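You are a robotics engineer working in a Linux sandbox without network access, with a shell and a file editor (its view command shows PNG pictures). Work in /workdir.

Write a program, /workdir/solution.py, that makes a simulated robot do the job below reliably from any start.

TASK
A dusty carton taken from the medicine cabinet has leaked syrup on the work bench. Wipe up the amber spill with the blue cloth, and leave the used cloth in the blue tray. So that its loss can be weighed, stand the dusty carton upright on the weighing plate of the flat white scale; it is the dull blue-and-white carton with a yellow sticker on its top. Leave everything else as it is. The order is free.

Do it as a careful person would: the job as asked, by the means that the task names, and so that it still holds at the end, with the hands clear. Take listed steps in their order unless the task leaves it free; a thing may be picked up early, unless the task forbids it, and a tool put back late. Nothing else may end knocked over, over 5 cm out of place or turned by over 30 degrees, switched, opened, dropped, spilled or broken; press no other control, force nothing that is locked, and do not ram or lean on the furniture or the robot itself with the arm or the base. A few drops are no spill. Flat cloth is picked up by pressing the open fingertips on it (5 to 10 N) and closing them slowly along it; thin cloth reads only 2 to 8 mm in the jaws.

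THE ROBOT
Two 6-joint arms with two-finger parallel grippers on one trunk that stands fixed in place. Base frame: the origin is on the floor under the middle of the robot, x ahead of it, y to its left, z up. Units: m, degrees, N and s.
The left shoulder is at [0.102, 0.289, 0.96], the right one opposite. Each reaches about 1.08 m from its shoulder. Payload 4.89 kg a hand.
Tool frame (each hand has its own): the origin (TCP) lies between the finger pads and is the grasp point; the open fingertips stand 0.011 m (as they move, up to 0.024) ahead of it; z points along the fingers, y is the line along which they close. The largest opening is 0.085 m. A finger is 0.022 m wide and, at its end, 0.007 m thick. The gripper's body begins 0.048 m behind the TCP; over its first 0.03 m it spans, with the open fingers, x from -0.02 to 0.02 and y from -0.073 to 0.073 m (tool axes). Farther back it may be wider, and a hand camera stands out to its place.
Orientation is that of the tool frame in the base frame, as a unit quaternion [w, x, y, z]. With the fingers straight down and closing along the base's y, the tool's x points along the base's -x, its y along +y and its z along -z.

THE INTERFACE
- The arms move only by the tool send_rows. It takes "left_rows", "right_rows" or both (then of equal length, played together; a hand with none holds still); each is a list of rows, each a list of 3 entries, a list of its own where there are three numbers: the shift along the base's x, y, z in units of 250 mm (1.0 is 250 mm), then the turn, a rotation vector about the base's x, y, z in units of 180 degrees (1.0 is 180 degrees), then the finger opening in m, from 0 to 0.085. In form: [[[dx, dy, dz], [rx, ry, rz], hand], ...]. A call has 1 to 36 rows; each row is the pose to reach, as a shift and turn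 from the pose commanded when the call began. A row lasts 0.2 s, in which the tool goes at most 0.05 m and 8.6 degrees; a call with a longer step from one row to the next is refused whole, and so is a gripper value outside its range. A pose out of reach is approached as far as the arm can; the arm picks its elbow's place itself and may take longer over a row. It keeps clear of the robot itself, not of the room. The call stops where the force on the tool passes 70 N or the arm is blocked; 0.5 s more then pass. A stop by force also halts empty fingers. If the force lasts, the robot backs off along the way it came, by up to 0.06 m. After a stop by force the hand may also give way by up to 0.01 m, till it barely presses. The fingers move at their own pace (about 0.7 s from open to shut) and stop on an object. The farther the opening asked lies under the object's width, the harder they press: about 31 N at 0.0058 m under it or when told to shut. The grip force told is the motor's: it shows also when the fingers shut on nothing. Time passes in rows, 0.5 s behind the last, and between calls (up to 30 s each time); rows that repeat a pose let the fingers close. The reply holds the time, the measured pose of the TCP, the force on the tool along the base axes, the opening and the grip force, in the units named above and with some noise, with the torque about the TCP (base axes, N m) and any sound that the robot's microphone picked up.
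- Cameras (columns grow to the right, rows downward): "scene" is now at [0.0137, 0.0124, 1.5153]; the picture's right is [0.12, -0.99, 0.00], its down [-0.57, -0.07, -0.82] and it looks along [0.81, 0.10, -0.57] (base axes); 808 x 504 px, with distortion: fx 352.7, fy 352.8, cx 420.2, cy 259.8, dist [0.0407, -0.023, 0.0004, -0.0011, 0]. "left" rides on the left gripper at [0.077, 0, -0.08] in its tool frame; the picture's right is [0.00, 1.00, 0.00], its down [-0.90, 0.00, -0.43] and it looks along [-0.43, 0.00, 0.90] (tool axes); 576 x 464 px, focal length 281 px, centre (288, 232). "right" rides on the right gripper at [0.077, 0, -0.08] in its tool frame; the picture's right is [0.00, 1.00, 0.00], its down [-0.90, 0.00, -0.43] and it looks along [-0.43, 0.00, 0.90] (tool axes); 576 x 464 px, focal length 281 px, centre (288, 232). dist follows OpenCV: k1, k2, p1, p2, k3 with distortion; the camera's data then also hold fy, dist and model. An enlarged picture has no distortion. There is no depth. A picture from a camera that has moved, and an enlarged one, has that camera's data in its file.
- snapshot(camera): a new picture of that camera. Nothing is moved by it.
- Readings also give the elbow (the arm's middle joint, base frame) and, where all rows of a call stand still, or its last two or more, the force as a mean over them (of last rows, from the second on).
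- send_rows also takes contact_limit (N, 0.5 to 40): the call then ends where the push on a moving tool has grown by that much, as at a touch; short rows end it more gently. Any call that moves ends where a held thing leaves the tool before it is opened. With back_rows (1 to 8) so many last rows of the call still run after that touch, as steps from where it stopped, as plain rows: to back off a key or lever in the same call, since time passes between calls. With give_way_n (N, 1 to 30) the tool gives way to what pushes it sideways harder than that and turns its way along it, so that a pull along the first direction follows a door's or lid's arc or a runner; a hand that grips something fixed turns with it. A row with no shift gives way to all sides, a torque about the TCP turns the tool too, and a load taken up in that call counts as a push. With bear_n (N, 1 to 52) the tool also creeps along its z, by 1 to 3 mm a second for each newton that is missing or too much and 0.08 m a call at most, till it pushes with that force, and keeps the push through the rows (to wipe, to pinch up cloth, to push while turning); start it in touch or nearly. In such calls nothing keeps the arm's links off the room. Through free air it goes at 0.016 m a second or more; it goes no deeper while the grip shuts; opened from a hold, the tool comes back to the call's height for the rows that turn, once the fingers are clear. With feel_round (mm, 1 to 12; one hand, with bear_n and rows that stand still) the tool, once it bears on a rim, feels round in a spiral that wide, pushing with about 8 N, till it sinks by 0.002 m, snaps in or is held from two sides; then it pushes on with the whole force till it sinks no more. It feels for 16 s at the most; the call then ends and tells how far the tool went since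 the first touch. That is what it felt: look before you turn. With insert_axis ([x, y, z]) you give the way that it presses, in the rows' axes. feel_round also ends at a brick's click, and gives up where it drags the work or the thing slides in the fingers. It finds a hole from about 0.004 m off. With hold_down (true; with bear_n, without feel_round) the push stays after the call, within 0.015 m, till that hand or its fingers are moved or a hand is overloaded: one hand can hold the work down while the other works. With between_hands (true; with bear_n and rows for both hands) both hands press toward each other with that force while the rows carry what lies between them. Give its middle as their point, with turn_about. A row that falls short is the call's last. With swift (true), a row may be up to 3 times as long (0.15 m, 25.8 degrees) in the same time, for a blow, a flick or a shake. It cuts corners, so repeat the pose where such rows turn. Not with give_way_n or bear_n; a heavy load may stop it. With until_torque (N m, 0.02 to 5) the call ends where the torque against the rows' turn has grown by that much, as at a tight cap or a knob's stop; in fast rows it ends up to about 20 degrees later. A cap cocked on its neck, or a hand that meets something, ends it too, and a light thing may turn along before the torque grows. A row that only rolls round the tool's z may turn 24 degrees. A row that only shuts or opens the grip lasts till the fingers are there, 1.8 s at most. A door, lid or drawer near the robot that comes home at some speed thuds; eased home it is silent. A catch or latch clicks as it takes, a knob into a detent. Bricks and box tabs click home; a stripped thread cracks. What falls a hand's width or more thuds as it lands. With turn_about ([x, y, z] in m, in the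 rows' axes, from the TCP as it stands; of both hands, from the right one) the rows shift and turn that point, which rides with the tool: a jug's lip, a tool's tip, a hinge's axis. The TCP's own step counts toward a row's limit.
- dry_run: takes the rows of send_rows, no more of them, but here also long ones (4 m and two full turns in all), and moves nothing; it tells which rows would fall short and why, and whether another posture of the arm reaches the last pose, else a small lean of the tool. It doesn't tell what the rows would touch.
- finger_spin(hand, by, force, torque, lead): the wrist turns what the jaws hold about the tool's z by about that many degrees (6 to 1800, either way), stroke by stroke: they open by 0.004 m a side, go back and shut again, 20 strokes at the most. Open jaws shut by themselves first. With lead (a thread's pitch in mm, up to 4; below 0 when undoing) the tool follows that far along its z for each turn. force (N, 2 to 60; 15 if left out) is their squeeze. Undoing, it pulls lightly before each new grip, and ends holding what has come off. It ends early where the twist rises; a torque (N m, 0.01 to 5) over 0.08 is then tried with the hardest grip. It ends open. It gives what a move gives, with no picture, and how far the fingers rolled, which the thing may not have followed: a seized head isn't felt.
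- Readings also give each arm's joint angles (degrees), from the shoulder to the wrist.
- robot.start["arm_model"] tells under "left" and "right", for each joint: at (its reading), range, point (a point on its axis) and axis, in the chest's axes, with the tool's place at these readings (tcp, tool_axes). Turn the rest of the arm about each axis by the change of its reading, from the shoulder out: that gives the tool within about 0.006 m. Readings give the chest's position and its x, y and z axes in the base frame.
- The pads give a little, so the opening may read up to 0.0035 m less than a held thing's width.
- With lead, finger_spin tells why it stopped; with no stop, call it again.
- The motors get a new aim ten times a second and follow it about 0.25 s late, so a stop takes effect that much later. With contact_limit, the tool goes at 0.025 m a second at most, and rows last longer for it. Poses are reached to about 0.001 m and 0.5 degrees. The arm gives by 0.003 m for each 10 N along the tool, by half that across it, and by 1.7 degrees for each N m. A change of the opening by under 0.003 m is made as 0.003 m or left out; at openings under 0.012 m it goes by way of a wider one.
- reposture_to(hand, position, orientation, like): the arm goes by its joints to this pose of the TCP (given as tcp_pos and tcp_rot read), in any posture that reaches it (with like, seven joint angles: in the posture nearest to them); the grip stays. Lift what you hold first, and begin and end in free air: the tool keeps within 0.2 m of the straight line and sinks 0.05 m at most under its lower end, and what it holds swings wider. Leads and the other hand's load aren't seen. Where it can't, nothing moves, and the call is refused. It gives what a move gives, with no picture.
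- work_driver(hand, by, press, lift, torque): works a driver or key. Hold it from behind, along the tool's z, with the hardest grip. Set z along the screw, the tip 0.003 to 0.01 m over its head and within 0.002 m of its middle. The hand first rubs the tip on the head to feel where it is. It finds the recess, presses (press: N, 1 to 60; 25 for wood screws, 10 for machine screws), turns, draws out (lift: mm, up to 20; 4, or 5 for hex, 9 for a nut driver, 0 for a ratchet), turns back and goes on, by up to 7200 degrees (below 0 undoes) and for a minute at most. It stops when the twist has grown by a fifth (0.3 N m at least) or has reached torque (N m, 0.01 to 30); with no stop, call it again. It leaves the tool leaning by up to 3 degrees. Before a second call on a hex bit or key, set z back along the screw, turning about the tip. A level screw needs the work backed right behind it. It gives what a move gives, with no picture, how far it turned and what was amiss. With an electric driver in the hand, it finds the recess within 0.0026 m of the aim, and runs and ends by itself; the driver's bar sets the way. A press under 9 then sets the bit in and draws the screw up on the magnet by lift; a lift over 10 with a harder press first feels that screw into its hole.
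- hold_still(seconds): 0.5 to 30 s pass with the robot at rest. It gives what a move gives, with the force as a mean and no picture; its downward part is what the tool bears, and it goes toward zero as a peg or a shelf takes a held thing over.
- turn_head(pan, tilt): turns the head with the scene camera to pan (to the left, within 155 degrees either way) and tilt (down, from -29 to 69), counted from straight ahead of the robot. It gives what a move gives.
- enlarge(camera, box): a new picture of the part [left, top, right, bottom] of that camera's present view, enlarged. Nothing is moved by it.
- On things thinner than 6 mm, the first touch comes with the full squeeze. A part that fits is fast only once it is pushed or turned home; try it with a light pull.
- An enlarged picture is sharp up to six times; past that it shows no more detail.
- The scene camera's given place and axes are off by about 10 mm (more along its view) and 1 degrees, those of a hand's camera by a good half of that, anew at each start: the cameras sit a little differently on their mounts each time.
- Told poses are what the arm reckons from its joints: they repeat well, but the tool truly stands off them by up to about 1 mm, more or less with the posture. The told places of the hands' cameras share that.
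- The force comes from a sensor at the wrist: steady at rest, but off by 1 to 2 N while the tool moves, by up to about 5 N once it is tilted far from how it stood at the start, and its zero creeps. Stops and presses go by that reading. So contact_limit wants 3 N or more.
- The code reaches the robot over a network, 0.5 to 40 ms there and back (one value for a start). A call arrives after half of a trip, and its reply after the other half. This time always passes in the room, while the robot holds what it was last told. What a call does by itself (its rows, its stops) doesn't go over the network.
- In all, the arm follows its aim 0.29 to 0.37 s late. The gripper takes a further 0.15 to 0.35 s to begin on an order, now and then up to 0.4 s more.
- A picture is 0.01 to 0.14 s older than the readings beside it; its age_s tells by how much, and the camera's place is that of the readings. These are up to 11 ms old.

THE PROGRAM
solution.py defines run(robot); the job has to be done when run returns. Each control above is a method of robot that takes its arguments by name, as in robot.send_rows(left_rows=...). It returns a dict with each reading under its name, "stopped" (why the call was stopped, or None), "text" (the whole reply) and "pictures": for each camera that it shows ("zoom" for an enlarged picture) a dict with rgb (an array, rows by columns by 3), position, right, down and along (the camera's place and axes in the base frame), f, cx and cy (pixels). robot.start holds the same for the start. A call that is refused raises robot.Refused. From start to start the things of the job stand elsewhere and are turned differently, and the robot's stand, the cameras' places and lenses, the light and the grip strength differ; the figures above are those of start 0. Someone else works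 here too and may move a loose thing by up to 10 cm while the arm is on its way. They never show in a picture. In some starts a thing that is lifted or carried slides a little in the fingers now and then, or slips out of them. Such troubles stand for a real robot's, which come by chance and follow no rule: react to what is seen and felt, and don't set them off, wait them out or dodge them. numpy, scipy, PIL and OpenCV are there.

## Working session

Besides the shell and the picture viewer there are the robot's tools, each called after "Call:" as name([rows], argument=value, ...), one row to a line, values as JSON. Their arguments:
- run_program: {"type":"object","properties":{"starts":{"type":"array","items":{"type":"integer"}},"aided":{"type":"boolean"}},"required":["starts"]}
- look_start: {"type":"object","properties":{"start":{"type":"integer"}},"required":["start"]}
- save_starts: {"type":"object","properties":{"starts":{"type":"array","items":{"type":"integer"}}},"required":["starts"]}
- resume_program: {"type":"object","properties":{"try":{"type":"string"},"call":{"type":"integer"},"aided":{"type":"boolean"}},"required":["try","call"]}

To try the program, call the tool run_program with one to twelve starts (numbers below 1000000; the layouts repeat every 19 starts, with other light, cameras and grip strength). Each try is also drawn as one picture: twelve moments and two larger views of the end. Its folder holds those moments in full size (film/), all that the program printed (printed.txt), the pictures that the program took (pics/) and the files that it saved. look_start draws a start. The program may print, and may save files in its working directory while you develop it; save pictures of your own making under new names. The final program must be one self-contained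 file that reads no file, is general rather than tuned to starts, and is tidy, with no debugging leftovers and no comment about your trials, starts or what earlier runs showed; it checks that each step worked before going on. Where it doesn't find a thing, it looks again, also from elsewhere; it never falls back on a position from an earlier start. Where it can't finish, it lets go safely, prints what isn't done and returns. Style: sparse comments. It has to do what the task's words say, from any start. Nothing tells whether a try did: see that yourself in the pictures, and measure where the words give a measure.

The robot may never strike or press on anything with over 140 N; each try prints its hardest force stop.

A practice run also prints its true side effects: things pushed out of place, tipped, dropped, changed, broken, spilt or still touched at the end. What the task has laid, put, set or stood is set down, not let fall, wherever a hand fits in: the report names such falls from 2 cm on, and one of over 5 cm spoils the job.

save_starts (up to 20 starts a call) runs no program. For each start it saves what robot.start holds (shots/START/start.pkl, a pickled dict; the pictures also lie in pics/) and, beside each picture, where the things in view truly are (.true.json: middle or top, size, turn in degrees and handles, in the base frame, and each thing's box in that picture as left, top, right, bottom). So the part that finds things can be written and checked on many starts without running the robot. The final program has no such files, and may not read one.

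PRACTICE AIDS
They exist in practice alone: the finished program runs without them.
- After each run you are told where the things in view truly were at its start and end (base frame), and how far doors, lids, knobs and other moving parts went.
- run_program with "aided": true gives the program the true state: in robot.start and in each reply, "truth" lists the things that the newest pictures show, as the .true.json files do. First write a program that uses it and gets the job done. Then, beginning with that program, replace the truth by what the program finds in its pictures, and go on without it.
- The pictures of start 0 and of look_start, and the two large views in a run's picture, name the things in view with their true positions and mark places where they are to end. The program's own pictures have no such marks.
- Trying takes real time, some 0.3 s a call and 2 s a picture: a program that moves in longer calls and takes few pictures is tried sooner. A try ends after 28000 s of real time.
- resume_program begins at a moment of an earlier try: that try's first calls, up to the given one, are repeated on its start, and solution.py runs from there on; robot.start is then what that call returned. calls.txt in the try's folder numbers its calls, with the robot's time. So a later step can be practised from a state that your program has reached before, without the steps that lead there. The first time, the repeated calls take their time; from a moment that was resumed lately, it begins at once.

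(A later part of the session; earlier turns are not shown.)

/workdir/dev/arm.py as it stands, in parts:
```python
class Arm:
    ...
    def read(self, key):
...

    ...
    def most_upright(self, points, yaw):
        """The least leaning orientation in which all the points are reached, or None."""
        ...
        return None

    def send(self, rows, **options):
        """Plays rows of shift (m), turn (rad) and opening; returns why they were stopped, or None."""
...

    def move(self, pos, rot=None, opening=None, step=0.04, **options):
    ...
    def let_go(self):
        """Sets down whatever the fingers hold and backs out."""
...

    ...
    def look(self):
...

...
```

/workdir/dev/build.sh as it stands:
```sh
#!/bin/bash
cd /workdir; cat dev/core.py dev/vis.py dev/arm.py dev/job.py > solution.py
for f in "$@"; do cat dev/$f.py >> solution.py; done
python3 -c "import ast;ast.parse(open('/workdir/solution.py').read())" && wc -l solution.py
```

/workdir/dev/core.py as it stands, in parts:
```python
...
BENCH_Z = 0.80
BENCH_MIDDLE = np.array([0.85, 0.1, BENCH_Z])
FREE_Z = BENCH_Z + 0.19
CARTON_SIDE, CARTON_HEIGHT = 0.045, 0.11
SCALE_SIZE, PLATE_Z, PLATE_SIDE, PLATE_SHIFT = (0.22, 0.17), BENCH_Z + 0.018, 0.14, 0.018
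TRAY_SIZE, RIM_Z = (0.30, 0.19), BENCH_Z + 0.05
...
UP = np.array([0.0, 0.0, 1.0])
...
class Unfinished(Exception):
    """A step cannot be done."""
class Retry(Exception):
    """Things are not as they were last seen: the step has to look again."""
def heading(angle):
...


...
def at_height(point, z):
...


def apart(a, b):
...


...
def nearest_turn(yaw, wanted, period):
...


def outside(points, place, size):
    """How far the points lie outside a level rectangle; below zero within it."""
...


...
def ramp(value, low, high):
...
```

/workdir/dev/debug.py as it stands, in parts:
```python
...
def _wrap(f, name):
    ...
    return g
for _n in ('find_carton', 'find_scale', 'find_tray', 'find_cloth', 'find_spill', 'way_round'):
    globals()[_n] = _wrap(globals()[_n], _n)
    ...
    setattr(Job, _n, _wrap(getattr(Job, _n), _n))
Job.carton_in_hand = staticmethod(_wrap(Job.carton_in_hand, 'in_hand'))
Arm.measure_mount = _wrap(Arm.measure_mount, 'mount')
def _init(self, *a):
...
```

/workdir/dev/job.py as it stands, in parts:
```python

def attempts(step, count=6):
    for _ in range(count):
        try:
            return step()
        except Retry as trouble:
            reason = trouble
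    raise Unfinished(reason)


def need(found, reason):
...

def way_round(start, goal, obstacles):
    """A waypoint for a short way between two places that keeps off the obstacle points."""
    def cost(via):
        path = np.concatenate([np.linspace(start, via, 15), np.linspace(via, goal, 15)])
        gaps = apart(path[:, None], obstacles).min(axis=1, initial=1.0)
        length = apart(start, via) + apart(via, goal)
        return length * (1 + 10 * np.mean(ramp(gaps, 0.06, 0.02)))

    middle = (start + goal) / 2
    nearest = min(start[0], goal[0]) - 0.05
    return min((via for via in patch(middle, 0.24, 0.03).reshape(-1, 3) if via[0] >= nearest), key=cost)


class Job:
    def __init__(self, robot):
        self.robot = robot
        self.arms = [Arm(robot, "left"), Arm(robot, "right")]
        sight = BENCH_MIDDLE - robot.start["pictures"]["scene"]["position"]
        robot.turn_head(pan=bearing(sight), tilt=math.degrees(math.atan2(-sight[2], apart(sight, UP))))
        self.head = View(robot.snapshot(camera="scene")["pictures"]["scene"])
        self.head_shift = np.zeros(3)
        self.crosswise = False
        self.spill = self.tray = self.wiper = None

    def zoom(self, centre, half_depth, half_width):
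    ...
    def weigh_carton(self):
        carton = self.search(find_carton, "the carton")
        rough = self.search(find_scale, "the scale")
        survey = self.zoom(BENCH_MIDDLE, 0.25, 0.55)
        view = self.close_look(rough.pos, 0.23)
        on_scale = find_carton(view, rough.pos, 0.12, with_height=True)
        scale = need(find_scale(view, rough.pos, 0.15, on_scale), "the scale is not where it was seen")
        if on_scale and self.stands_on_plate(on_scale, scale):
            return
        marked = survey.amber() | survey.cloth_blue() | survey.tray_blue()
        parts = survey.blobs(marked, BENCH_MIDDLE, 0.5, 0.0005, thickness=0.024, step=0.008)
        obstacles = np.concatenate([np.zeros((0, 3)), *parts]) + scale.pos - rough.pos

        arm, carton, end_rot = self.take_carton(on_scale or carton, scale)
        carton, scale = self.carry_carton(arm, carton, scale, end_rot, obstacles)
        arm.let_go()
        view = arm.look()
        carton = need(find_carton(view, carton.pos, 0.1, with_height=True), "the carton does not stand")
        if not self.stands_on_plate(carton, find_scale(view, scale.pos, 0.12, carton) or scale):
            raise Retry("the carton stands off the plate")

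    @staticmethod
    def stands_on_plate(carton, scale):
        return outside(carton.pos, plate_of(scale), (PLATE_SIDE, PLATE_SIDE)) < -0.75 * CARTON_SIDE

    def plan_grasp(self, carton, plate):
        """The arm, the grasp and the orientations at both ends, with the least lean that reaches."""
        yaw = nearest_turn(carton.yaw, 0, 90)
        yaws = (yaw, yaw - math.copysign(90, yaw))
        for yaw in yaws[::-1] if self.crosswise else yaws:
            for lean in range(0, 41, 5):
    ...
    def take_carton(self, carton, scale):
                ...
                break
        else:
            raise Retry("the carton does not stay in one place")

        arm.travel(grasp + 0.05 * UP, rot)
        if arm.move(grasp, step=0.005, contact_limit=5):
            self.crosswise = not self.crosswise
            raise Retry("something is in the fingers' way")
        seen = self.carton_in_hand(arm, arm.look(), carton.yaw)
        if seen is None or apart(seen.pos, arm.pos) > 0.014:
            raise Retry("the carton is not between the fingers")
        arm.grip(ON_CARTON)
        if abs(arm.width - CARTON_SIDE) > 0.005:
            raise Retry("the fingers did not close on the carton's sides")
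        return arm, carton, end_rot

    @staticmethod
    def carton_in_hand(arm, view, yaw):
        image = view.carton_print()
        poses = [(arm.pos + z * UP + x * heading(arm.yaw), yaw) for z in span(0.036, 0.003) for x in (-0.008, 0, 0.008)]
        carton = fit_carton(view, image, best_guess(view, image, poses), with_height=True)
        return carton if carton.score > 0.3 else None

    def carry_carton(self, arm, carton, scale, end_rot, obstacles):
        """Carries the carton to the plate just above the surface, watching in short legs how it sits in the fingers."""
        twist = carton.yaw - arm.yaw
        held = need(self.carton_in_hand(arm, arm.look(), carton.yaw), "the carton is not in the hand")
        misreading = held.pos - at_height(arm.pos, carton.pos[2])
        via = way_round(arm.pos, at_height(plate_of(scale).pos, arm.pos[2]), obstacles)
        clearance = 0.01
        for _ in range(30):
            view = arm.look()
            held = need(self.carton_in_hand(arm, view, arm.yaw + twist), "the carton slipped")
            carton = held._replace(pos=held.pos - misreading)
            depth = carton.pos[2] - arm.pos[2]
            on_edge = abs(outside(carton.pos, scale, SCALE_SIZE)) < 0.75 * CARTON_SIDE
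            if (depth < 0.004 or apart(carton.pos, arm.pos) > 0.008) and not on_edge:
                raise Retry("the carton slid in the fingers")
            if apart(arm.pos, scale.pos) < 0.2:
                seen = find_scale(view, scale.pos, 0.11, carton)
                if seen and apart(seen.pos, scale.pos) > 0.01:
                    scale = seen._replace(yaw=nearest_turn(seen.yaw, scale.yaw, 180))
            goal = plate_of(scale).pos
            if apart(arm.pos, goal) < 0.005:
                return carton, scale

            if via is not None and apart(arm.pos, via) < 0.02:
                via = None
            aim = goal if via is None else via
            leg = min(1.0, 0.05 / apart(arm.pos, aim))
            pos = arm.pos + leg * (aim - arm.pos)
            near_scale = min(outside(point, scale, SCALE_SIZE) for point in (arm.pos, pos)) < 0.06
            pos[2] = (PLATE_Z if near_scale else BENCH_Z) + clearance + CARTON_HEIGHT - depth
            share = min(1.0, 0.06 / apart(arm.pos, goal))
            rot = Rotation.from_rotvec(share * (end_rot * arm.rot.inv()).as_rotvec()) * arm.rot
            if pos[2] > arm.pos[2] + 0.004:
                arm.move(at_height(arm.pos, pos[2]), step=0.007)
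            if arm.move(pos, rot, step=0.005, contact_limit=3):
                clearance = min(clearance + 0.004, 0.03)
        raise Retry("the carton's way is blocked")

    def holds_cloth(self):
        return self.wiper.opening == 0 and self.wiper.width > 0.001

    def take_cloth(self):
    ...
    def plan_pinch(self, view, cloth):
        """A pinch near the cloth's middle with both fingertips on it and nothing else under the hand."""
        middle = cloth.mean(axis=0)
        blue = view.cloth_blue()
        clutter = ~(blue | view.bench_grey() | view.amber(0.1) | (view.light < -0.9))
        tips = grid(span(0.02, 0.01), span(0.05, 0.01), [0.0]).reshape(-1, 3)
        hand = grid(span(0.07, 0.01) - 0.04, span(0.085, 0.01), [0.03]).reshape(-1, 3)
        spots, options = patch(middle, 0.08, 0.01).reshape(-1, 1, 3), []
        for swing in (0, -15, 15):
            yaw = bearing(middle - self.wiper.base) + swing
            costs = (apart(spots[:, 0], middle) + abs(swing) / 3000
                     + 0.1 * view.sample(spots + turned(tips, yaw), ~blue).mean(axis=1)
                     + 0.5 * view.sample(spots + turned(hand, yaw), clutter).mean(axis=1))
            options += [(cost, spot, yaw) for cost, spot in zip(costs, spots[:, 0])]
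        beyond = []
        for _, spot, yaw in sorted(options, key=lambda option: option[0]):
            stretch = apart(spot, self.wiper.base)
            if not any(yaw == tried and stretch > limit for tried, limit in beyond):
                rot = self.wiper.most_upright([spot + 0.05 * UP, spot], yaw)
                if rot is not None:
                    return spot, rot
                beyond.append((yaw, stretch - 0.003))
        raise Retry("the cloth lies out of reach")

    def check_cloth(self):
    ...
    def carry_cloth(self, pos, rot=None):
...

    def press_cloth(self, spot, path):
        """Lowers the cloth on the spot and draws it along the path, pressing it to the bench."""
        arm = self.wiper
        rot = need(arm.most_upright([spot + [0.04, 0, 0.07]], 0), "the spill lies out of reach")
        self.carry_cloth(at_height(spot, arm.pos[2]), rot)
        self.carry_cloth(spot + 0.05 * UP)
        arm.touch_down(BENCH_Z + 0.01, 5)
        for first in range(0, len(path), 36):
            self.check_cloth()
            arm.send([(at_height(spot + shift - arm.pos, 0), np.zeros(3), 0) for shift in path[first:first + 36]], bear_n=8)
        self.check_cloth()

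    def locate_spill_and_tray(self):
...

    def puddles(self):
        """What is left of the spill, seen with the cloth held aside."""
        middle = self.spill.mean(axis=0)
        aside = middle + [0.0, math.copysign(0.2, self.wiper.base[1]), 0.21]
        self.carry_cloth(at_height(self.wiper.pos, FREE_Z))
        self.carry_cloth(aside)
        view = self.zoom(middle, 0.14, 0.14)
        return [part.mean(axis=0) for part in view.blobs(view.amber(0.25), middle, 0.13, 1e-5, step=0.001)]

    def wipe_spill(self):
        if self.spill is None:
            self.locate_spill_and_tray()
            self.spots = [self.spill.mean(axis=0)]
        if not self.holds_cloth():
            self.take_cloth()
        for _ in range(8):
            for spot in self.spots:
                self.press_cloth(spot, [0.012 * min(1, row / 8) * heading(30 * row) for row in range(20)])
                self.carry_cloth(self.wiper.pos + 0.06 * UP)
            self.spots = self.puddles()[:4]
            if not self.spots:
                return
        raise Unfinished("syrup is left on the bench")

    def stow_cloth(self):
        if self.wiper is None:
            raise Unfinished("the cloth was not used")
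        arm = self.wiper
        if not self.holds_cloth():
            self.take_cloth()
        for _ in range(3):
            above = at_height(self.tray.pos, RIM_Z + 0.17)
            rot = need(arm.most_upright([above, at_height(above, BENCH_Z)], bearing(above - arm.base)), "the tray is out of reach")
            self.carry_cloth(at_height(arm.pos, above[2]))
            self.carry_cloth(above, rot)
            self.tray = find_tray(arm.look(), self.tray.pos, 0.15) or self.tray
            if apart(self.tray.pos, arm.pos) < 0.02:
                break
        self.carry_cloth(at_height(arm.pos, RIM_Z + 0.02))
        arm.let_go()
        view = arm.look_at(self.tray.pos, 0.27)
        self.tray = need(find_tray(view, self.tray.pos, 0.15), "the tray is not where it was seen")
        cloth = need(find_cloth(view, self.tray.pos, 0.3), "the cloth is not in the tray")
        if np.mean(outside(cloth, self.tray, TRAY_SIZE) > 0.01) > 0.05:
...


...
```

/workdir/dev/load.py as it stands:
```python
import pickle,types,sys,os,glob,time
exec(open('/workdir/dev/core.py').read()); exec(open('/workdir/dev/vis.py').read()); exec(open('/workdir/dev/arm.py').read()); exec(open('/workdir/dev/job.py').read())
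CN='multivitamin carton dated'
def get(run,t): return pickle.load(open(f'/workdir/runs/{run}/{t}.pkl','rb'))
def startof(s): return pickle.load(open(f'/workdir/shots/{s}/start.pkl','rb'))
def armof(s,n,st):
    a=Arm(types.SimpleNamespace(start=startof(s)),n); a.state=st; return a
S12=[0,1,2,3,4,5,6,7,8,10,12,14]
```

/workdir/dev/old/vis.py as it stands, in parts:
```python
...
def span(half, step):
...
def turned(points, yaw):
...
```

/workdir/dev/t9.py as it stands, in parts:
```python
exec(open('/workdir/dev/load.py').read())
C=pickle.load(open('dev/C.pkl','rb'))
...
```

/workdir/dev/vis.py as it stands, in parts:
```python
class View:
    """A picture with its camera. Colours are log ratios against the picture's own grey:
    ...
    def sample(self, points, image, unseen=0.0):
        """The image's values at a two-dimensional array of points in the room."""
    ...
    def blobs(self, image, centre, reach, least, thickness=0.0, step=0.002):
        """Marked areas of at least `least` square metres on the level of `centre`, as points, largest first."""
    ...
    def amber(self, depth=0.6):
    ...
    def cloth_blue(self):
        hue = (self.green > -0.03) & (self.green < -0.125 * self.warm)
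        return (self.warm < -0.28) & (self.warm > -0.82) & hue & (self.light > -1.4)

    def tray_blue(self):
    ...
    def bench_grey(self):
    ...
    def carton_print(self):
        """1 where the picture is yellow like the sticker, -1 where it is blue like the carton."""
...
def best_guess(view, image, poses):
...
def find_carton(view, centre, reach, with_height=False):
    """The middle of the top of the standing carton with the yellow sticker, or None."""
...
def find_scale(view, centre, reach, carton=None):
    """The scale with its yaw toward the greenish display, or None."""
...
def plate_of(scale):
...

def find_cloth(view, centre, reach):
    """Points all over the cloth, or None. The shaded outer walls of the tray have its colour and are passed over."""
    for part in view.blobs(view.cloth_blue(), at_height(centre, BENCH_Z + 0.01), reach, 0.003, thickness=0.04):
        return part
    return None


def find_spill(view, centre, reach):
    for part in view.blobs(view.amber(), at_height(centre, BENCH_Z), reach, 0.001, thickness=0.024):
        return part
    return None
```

View /workdir/dev/m0.png

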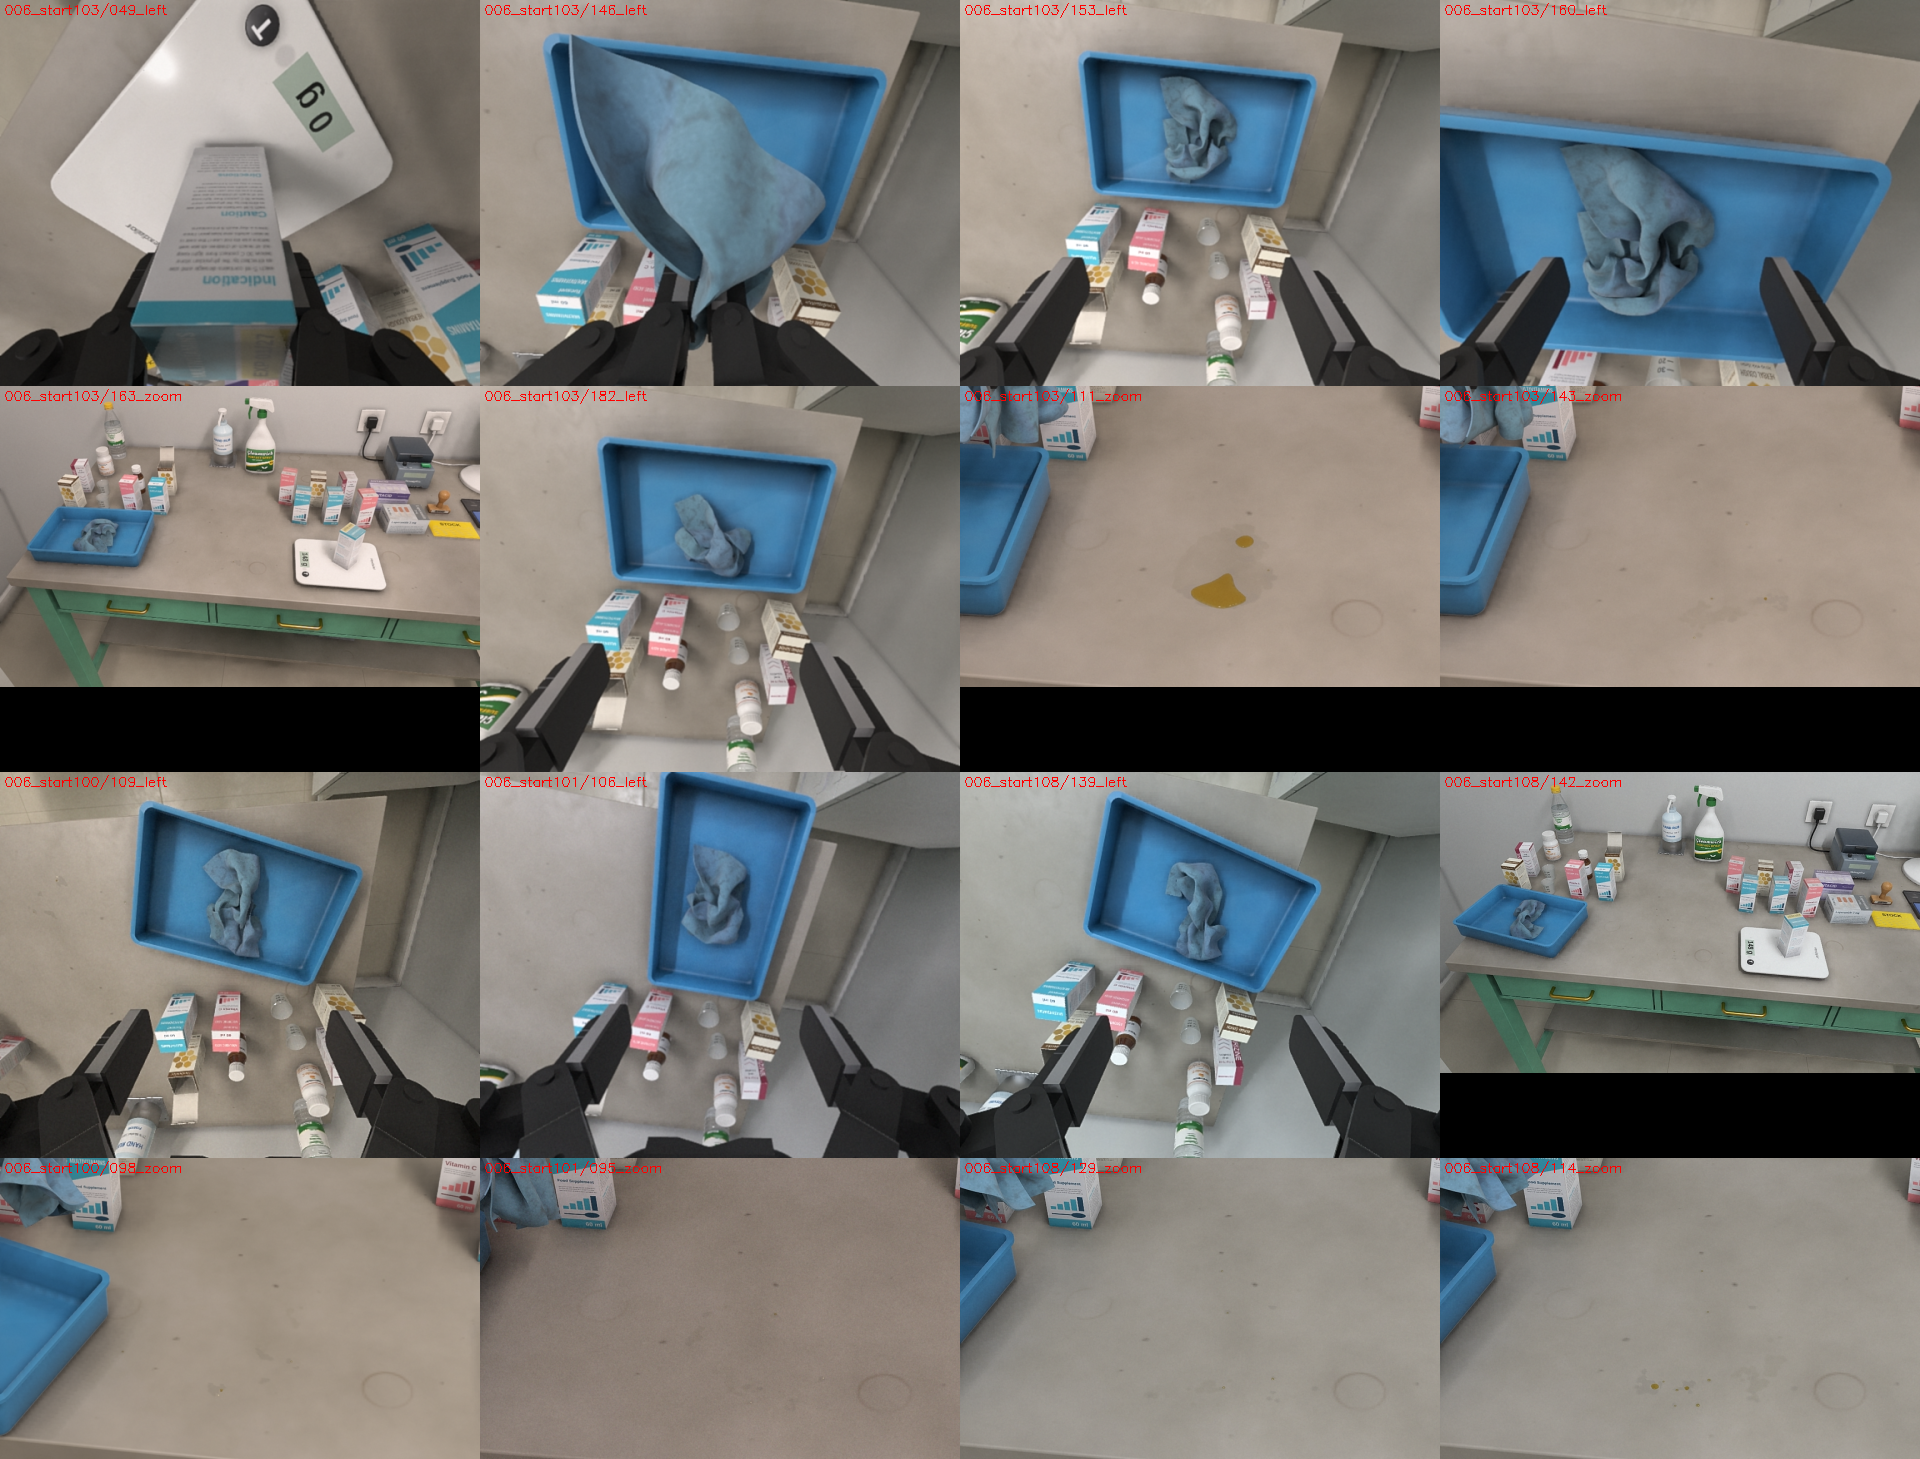

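```bash
cd /workdir; cat >> dev/load.py <<'E'
import json
def pic(f):
    p=json.load(open(f[:-4]+'.json')); p={k:(np.array(v) if isinstance(v,list) else v) for k,v in p.items()}; p['rgb']=np.ascontiguousarray(cv2.imread(f)[...,::-1]); return p
def montage(ims,cols,out='dev/m0.png'):
    ims=list(ims)
    while len(ims)%cols: ims.append(ims[0]*0)
    cv2.imwrite(out,np.vstack([np.hstack(ims[i:i+cols]) for i in range(0,len(ims),cols)]))
E
cat > dev/t10.py <<'E'
exec(open('/workdir/dev/load.py').read())
fs=['103/pics/146_left','103/pics/153_left','103/pics/160_left','103/pics/163_zoom','100/pics/109_left','101/pics/106_left','108/pics/139_left','108/pics/142_zoom']
ims=[];hs=[]
for f in fs:
    v=View(pic('runs/006_start'+f+'.png'))
    m=(v.warm<-0.15)&(v.light>-1.4)
    H,_,_=np.histogram2d(v.green[m],v.warm[m],bins=(150,240),range=((-0.1,0.4),(-1.6,0)))
    h=cv2.applyColorMap((ramp(np.log1p(H),0,5)*255).astype(np.uint8)[::-1],cv2.COLORMAP_JET); h=cv2.resize(h,(480,300),interpolation=cv2.INTER_NEAREST)
    for w in (-1.2,-0.8,-0.4): cv2.line(h,(int((w+1.6)*300),0),(int((w+1.6)*300),300),(255,255,255)); cv2.putText(h,str(w),(int((w+1.6)*300),12),0,0.4,(255,255,255))
    for g in (0,0.1,0.2): cv2.line(h,(0,int((0.4-g)*600)),(480,int((0.4-g)*600)),(255,255,255)); cv2.putText(h,str(g),(0,int((0.4-g)*600)),0,0.4,(255,255,255))
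    hs.append(h)
    im=cv2.applyColorMap((ramp(-v.warm,0,1.3)*255).astype(np.uint8),cv2.COLORMAP_JET); ims.append(cv2.resize(im,(480,300),interpolation=cv2.INTER_AREA))
montage(ims[:4]+hs[:4]+ims[4:]+hs[4:],4)
E
python3 dev/t10.py
```

```text
(no output)
```

View /workdir/dev/m0.png

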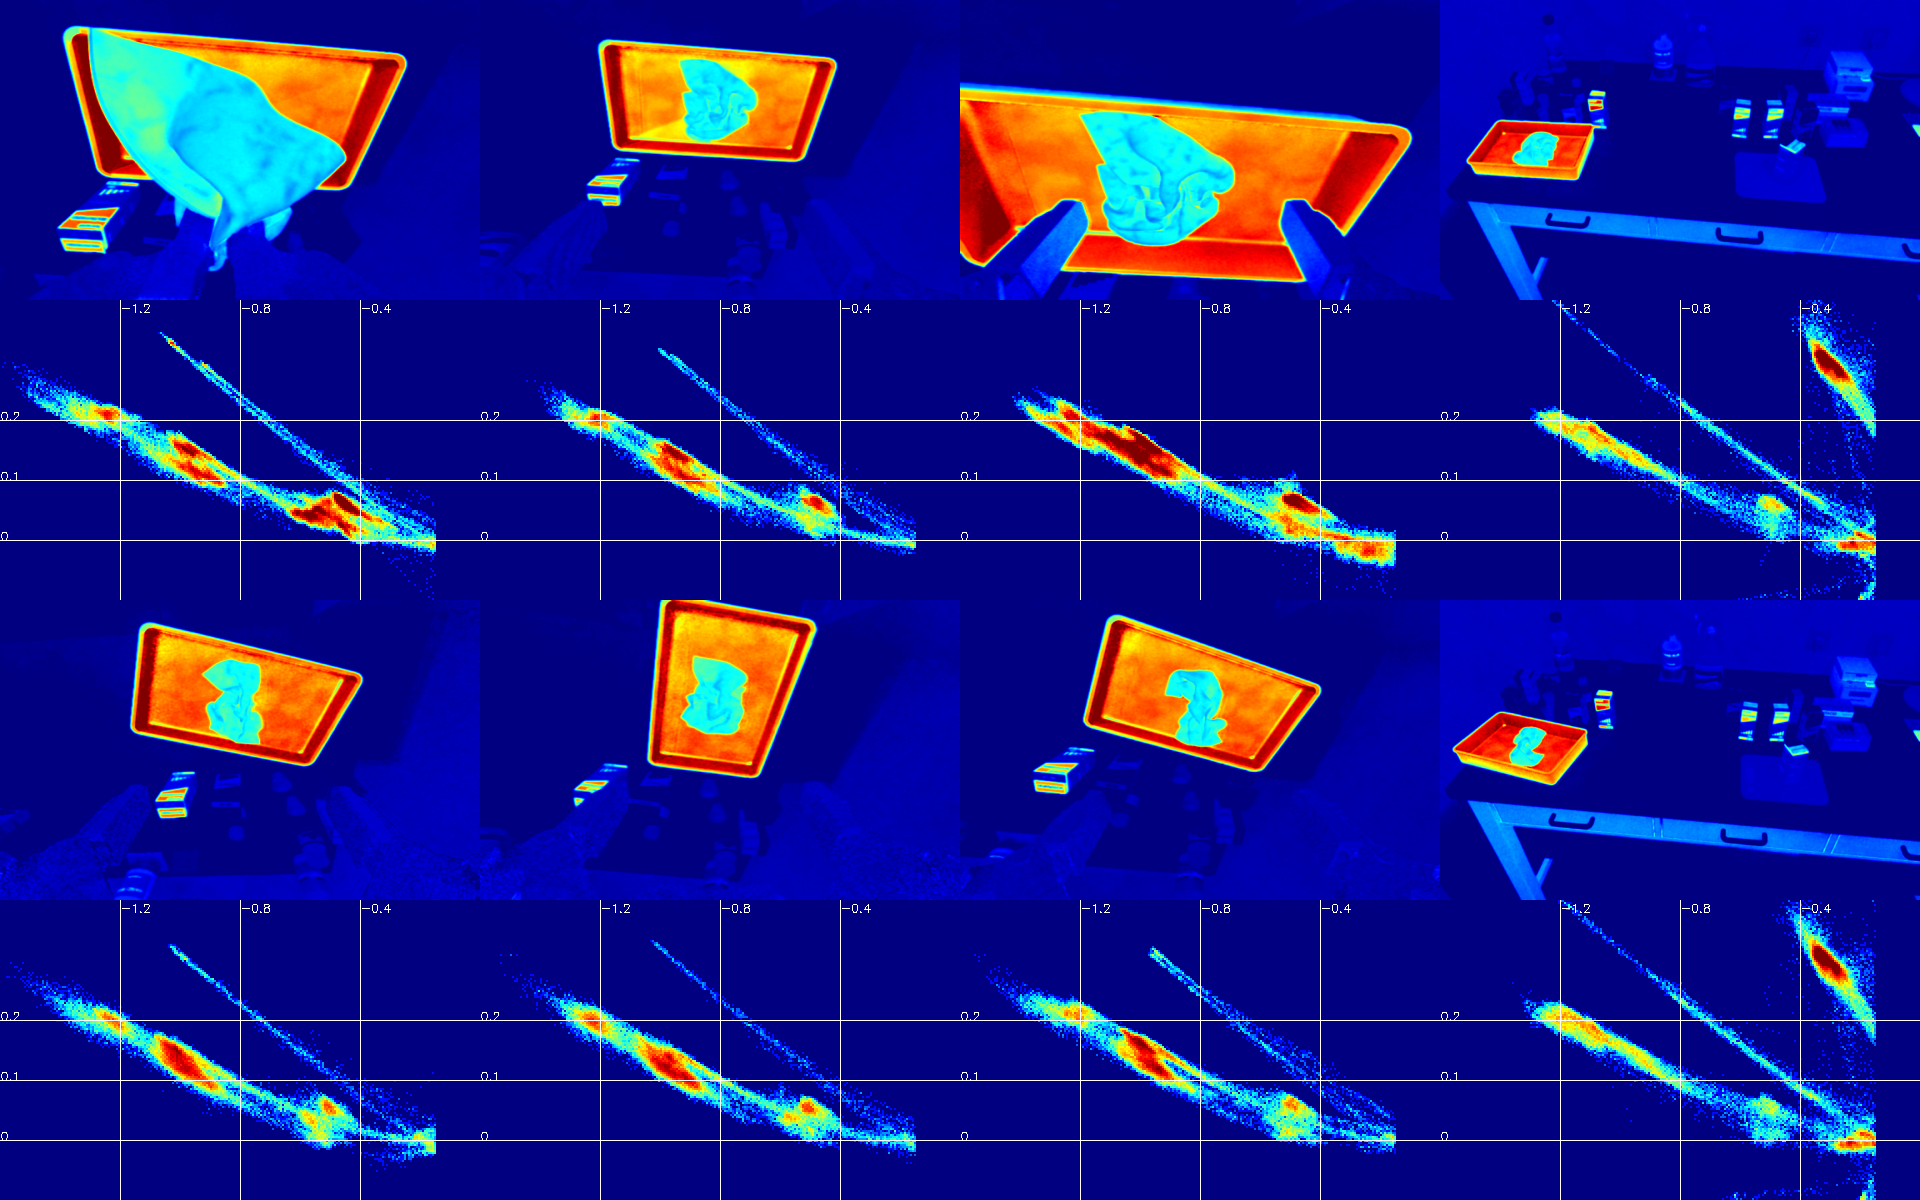

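```bash
cd /workdir; python3 - <<'E'
import re
v=open('dev/vis.py').read()
v=v.replace('''        hue = (self.green > -0.03) & (self.green < -0.125 * self.warm)
        return (self.warm < -0.28) & (self.warm > -0.82) & hue & (self.light > -1.4)
''','''        hue = (self.green > -0.03) & (self.green < np.minimum(0.11, -0.19 * self.warm))
        return (self.warm < -0.3) & (self.warm > -0.72) & hue & (self.light > -1.5)
''')
v=v[:v.index('def find_cloth')]+'''def find_cloth(view, centre, reach):
    """Points all over the cloth, or None."""
    found = view.blobs(view.cloth_blue(), at_height(centre, BENCH_Z + 0.01), reach, 0.003, thickness=0.036)
    return found[0] if found else None


def find_spill(view, centre, reach):
    """Points all over the spill, or None."""
    found = view.blobs(view.amber(), at_height(centre, BENCH_Z), reach, 0.001, thickness=0.024)
    return found[0] if found else None
'''
open('dev/vis.py','w').write(v)
j=open('dev/job.py').read()
j=j.replace('''        seen = self.carton_in_hand(arm, arm.look(), carton.yaw)
        if seen is None or apart(seen.pos, arm.pos) > 0.014:
''','''        seen = carton_in_hand(arm, arm.look(), carton.yaw)
        if seen.score < 0.25 or abs(seen.pos[2] - carton.pos[2]) > 0.012:
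''')
a=j.index('    @staticmethod\n    def carton_in_hand'); b=j.index('    def holds_cloth')
j=j[:a]+'''    def carry_carton(self, arm, carton, scale, end_rot, obstacles):
        """Carries the carton to the plate just above the surface, watching in short legs how it sits in the fingers."""
        twist = carton.yaw - arm.yaw
        gripped = carton_in_hand(arm, arm.look(), carton.yaw)
        misreading = gripped.pos[2] - carton.pos[2]
        route = [way_round(arm.pos, at_height(plate_of(scale).pos, arm.pos[2]), obstacles)]
        clearance = 0.01
        for _ in range(40):
            view = arm.look()
            carton = carton_in_hand(arm, view, arm.yaw + twist)
            depth = max(carton.pos[2] - misreading, BENCH_Z + CARTON_HEIGHT) - arm.pos[2]
            on_edge = abs(outside(arm.pos, scale, SCALE_SIZE)) < 0.75 * CARTON_SIDE
            if (depth < 0.008 or carton.score < 0.6 * gripped.score) and not on_edge:
                raise Retry("the carton slid in the fingers")
            if apart(arm.pos, scale.pos) < 0.2:
                seen = find_scale(view, scale.pos, 0.11, carton)
                if seen and apart(seen.pos, scale.pos) > 0.01:
                    scale = seen._replace(yaw=nearest_turn(seen.yaw, scale.yaw, 180))
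            goal = plate_of(scale).pos
            if apart(arm.pos, goal) < 0.005:
                return scale

            route = [via for via in route if apart(arm.pos, via) > 0.02]
            aim = (route + [goal])[0]
            pos = arm.pos + (aim - arm.pos) * min(1.0, 0.05 / apart(arm.pos, aim))
            near_scale = min(outside(point, scale, SCALE_SIZE) for point in (arm.pos, pos)) < 0.06
            pos[2] = (PLATE_Z if near_scale else BENCH_Z) + clearance + CARTON_HEIGHT - depth
            share = min(1.0, 0.06 / apart(arm.pos, goal))
            rot = Rotation.from_rotvec(share * (end_rot * arm.rot.inv()).as_rotvec()) * arm.rot
            if pos[2] > arm.pos[2] + 0.005:
                arm.move(at_height(arm.pos, min(pos[2], arm.pos[2] + 0.015)), step=0.005)
            elif arm.move(pos, rot, step=0.005, contact_limit=3):
                clearance = min(clearance + 0.004, 0.03)
        raise Retry("the carton's way is blocked")

'''+j[b:]
j=j.replace('''        carton, scale = self.carry_carton(arm, carton, scale, end_rot, obstacles)
        arm.let_go()
        view = arm.look()
        carton = need(find_carton(view, carton.pos, 0.1, with_height=True), "the carton does not stand")
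''','''        scale = self.carry_carton(arm, carton, scale, end_rot, obstacles)
        arm.let_go()
        view = arm.look()
        carton = need(find_carton(view, scale.pos, 0.12, with_height=True), "the carton does not stand")
''')
j=j.replace('''def way_round(''','''def carton_in_hand(arm, view, yaw):
    """The carton's top, which can only have slid up or down between the fingers."""
    return best_guess(view, view.carton_print(), [(arm.pos + z * UP, yaw) for z in span(0.036, 0.0015)])


def way_round(''')
j=j.replace('''        clutter = ~(blue | view.bench_grey() | view.amber(0.1) | (view.light < -0.9))
''','''        clutter = ~(blue | view.bench_grey() | view.tray_blue() | view.amber(0.1) | (view.light < -0.9))
''')
j=j.replace('''            costs = (apart(spots[:, 0], middle) + abs(swing) / 3000
                     + 0.1 * view.sample(spots + turned(tips, yaw), ~blue).mean(axis=1)
''','''            touched = spots + turned(tips, yaw)
            costs = (apart(spots[:, 0], middle) + abs(swing) / 3000
                     + 0.1 * view.sample(touched, ~blue).mean(axis=1)
                     + 0.5 * (abs(outside(touched, self.tray, TRAY_SIZE)) < 0.015).mean(axis=1)
''')
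j=j.replace('''            arm.send([(at_height(spot + shift - arm.pos, 0), np.zeros(3), 0) for shift in path[first:first + 36]], bear_n=8)
        self.check_cloth()
''','''            arm.send([(at_height(point - arm.pos, 0), np.zeros(3), 0) for point in path[first:first + 36]], bear_n=8)
        self.carry_cloth(arm.pos + 0.06 * UP)
''').replace('''    def press_cloth(self, spot, path):
        """Lowers the cloth on the spot and draws it along the path, pressing it to the bench."""
        arm = self.wiper
        rot = need(arm.most_upright([spot + [0.04, 0, 0.07]], 0), "the spill lies out of reach")
''','''    def rub(self, path):
        """Lowers the cloth at the path's start and draws it along, pressing it to the bench."""
        arm, spot = self.wiper, path[0]
        farthest = max(path, key=lambda point: apart(point, arm.base))
        rot = need(arm.most_upright([farthest + 0.09 * UP], 0), "the spill lies out of reach")
''')
a=j.index('    def puddles'); b=j.index('    def stow_cloth')
j=j[:a]+'''    def puddles(self):
        """What is left of the spill, largest first, seen with the cloth held aside."""
        middle = self.spill.mean(axis=0)
        self.carry_cloth(at_height(self.wiper.pos, FREE_Z))
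        for aside in (0.2, 0.3):
            self.carry_cloth(middle + [0.0, math.copysign(aside, self.wiper.base[1]), 0.21])
            view = self.zoom(middle, 0.14, 0.14)
            if view.sample(self.spill[None], view.bench_grey() | view.amber(0.1)).mean() > 0.85:
                return [part.mean(axis=0) for part in view.blobs(view.amber(0.25), middle, 0.13, 1e-5, step=0.001)]
        raise Retry("the place of the spill is hidden")

    def wipe_spill(self):
        """Dabs up each puddle, since a stroke would push it ahead, then wipes the damp place from the outside in."""
        if self.spill is None:
            self.locate_spill_and_tray()
        if not self.holds_cloth():
            self.take_cloth()
        middle = self.spill.mean(axis=0)
        radius = min(apart(self.spill, middle).max() + 0.015, max(0.02, outside(middle, self.tray, TRAY_SIZE) - 0.04))
        for _ in range(10):
            puddles = self.puddles()
            for puddle in puddles[:4]:
                self.rub([puddle + 0.012 * min(1, row / 8) * heading(30 * row) for row in range(20)])
            if not puddles:
                if self.wiped_over:
                    return
                self.rub([middle + radius * min(1, (72 - row) / 45) * heading(13 * row) for row in range(72)])
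                self.wiped_over = True
        raise Unfinished("syrup is left on the bench")

'''+j[b:]
j=j.replace("        self.crosswise = False\n","        self.crosswise = self.wiped_over = False\n").replace("def attempts(step, count=6)","def attempts(step, count=8)")
open('dev/job.py','w').write(j)
d=open('dev/debug.py').read()
d=d.replace("Job.carton_in_hand = staticmethod(_wrap(Job.carton_in_hand, 'in_hand'))\n","").replace("'way_round')","'way_round', 'carton_in_hand')")
open('dev/debug.py','w').write(d)
E
dev/build.sh debug; cat > dev/t11.py <<'E'
exec(open('/workdir/dev/load.py').read())
for s in S12:
    p,T,st=get(f'005_start{s}','s_zoom'); v=View(p)
    print(s,[int(len(b)*0.04) for b in v.blobs(v.cloth_blue(),BENCH_MIDDLE+0.01*UP,0.55,0.0005,thickness=0.036)],end='; ')
for f in ['103/pics/153_left','103/pics/160_left','103/pics/163_zoom','100/pics/109_left','101/pics/106_left','108/pics/139_left','108/pics/142_zoom']:
    v=View(pic('runs/006_start'+f+'.png'))
    print([(int(len(b)*0.04),b.mean(0).round(3)[:2]) for b in v.blobs(v.cloth_blue(),BENCH_MIDDLE+0.01*UP,0.55,0.0005,thickness=0.036)])
E
python3 dev/t11.py; python3 -c "
print([(s,s%19) for s in range(114,133)])"
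```

```text
825 solution.py
0 [208]; 1 [224]; 2 [239]; 3 [257]; 4 [237]; 5 [235]; 6 [225]; 7 [223]; 8 [224]; 10 [264]; 12 [242]; 14 [236]; [(153, array([0.769, 0.49 ]))]
[(179, array([0.786, 0.487]))]
[(137, array([0.794, 0.47 ]))]
[(119, array([0.748, 0.369]))]
[(118, array([0.726, 0.52 ]))]
[(107, array([0.791, 0.544]))]
[(128, array([0.804, 0.565]))]
[(114, 0), (115, 1), (116, 2), (117, 3), (118, 4), (119, 5), (120, 6), (121, 7), (122, 8), (123, 9), (124, 10), (125, 11), (126, 12), (127, 13), (128, 14), (129, 15), (130, 16), (131, 17), (132, 18)]
```

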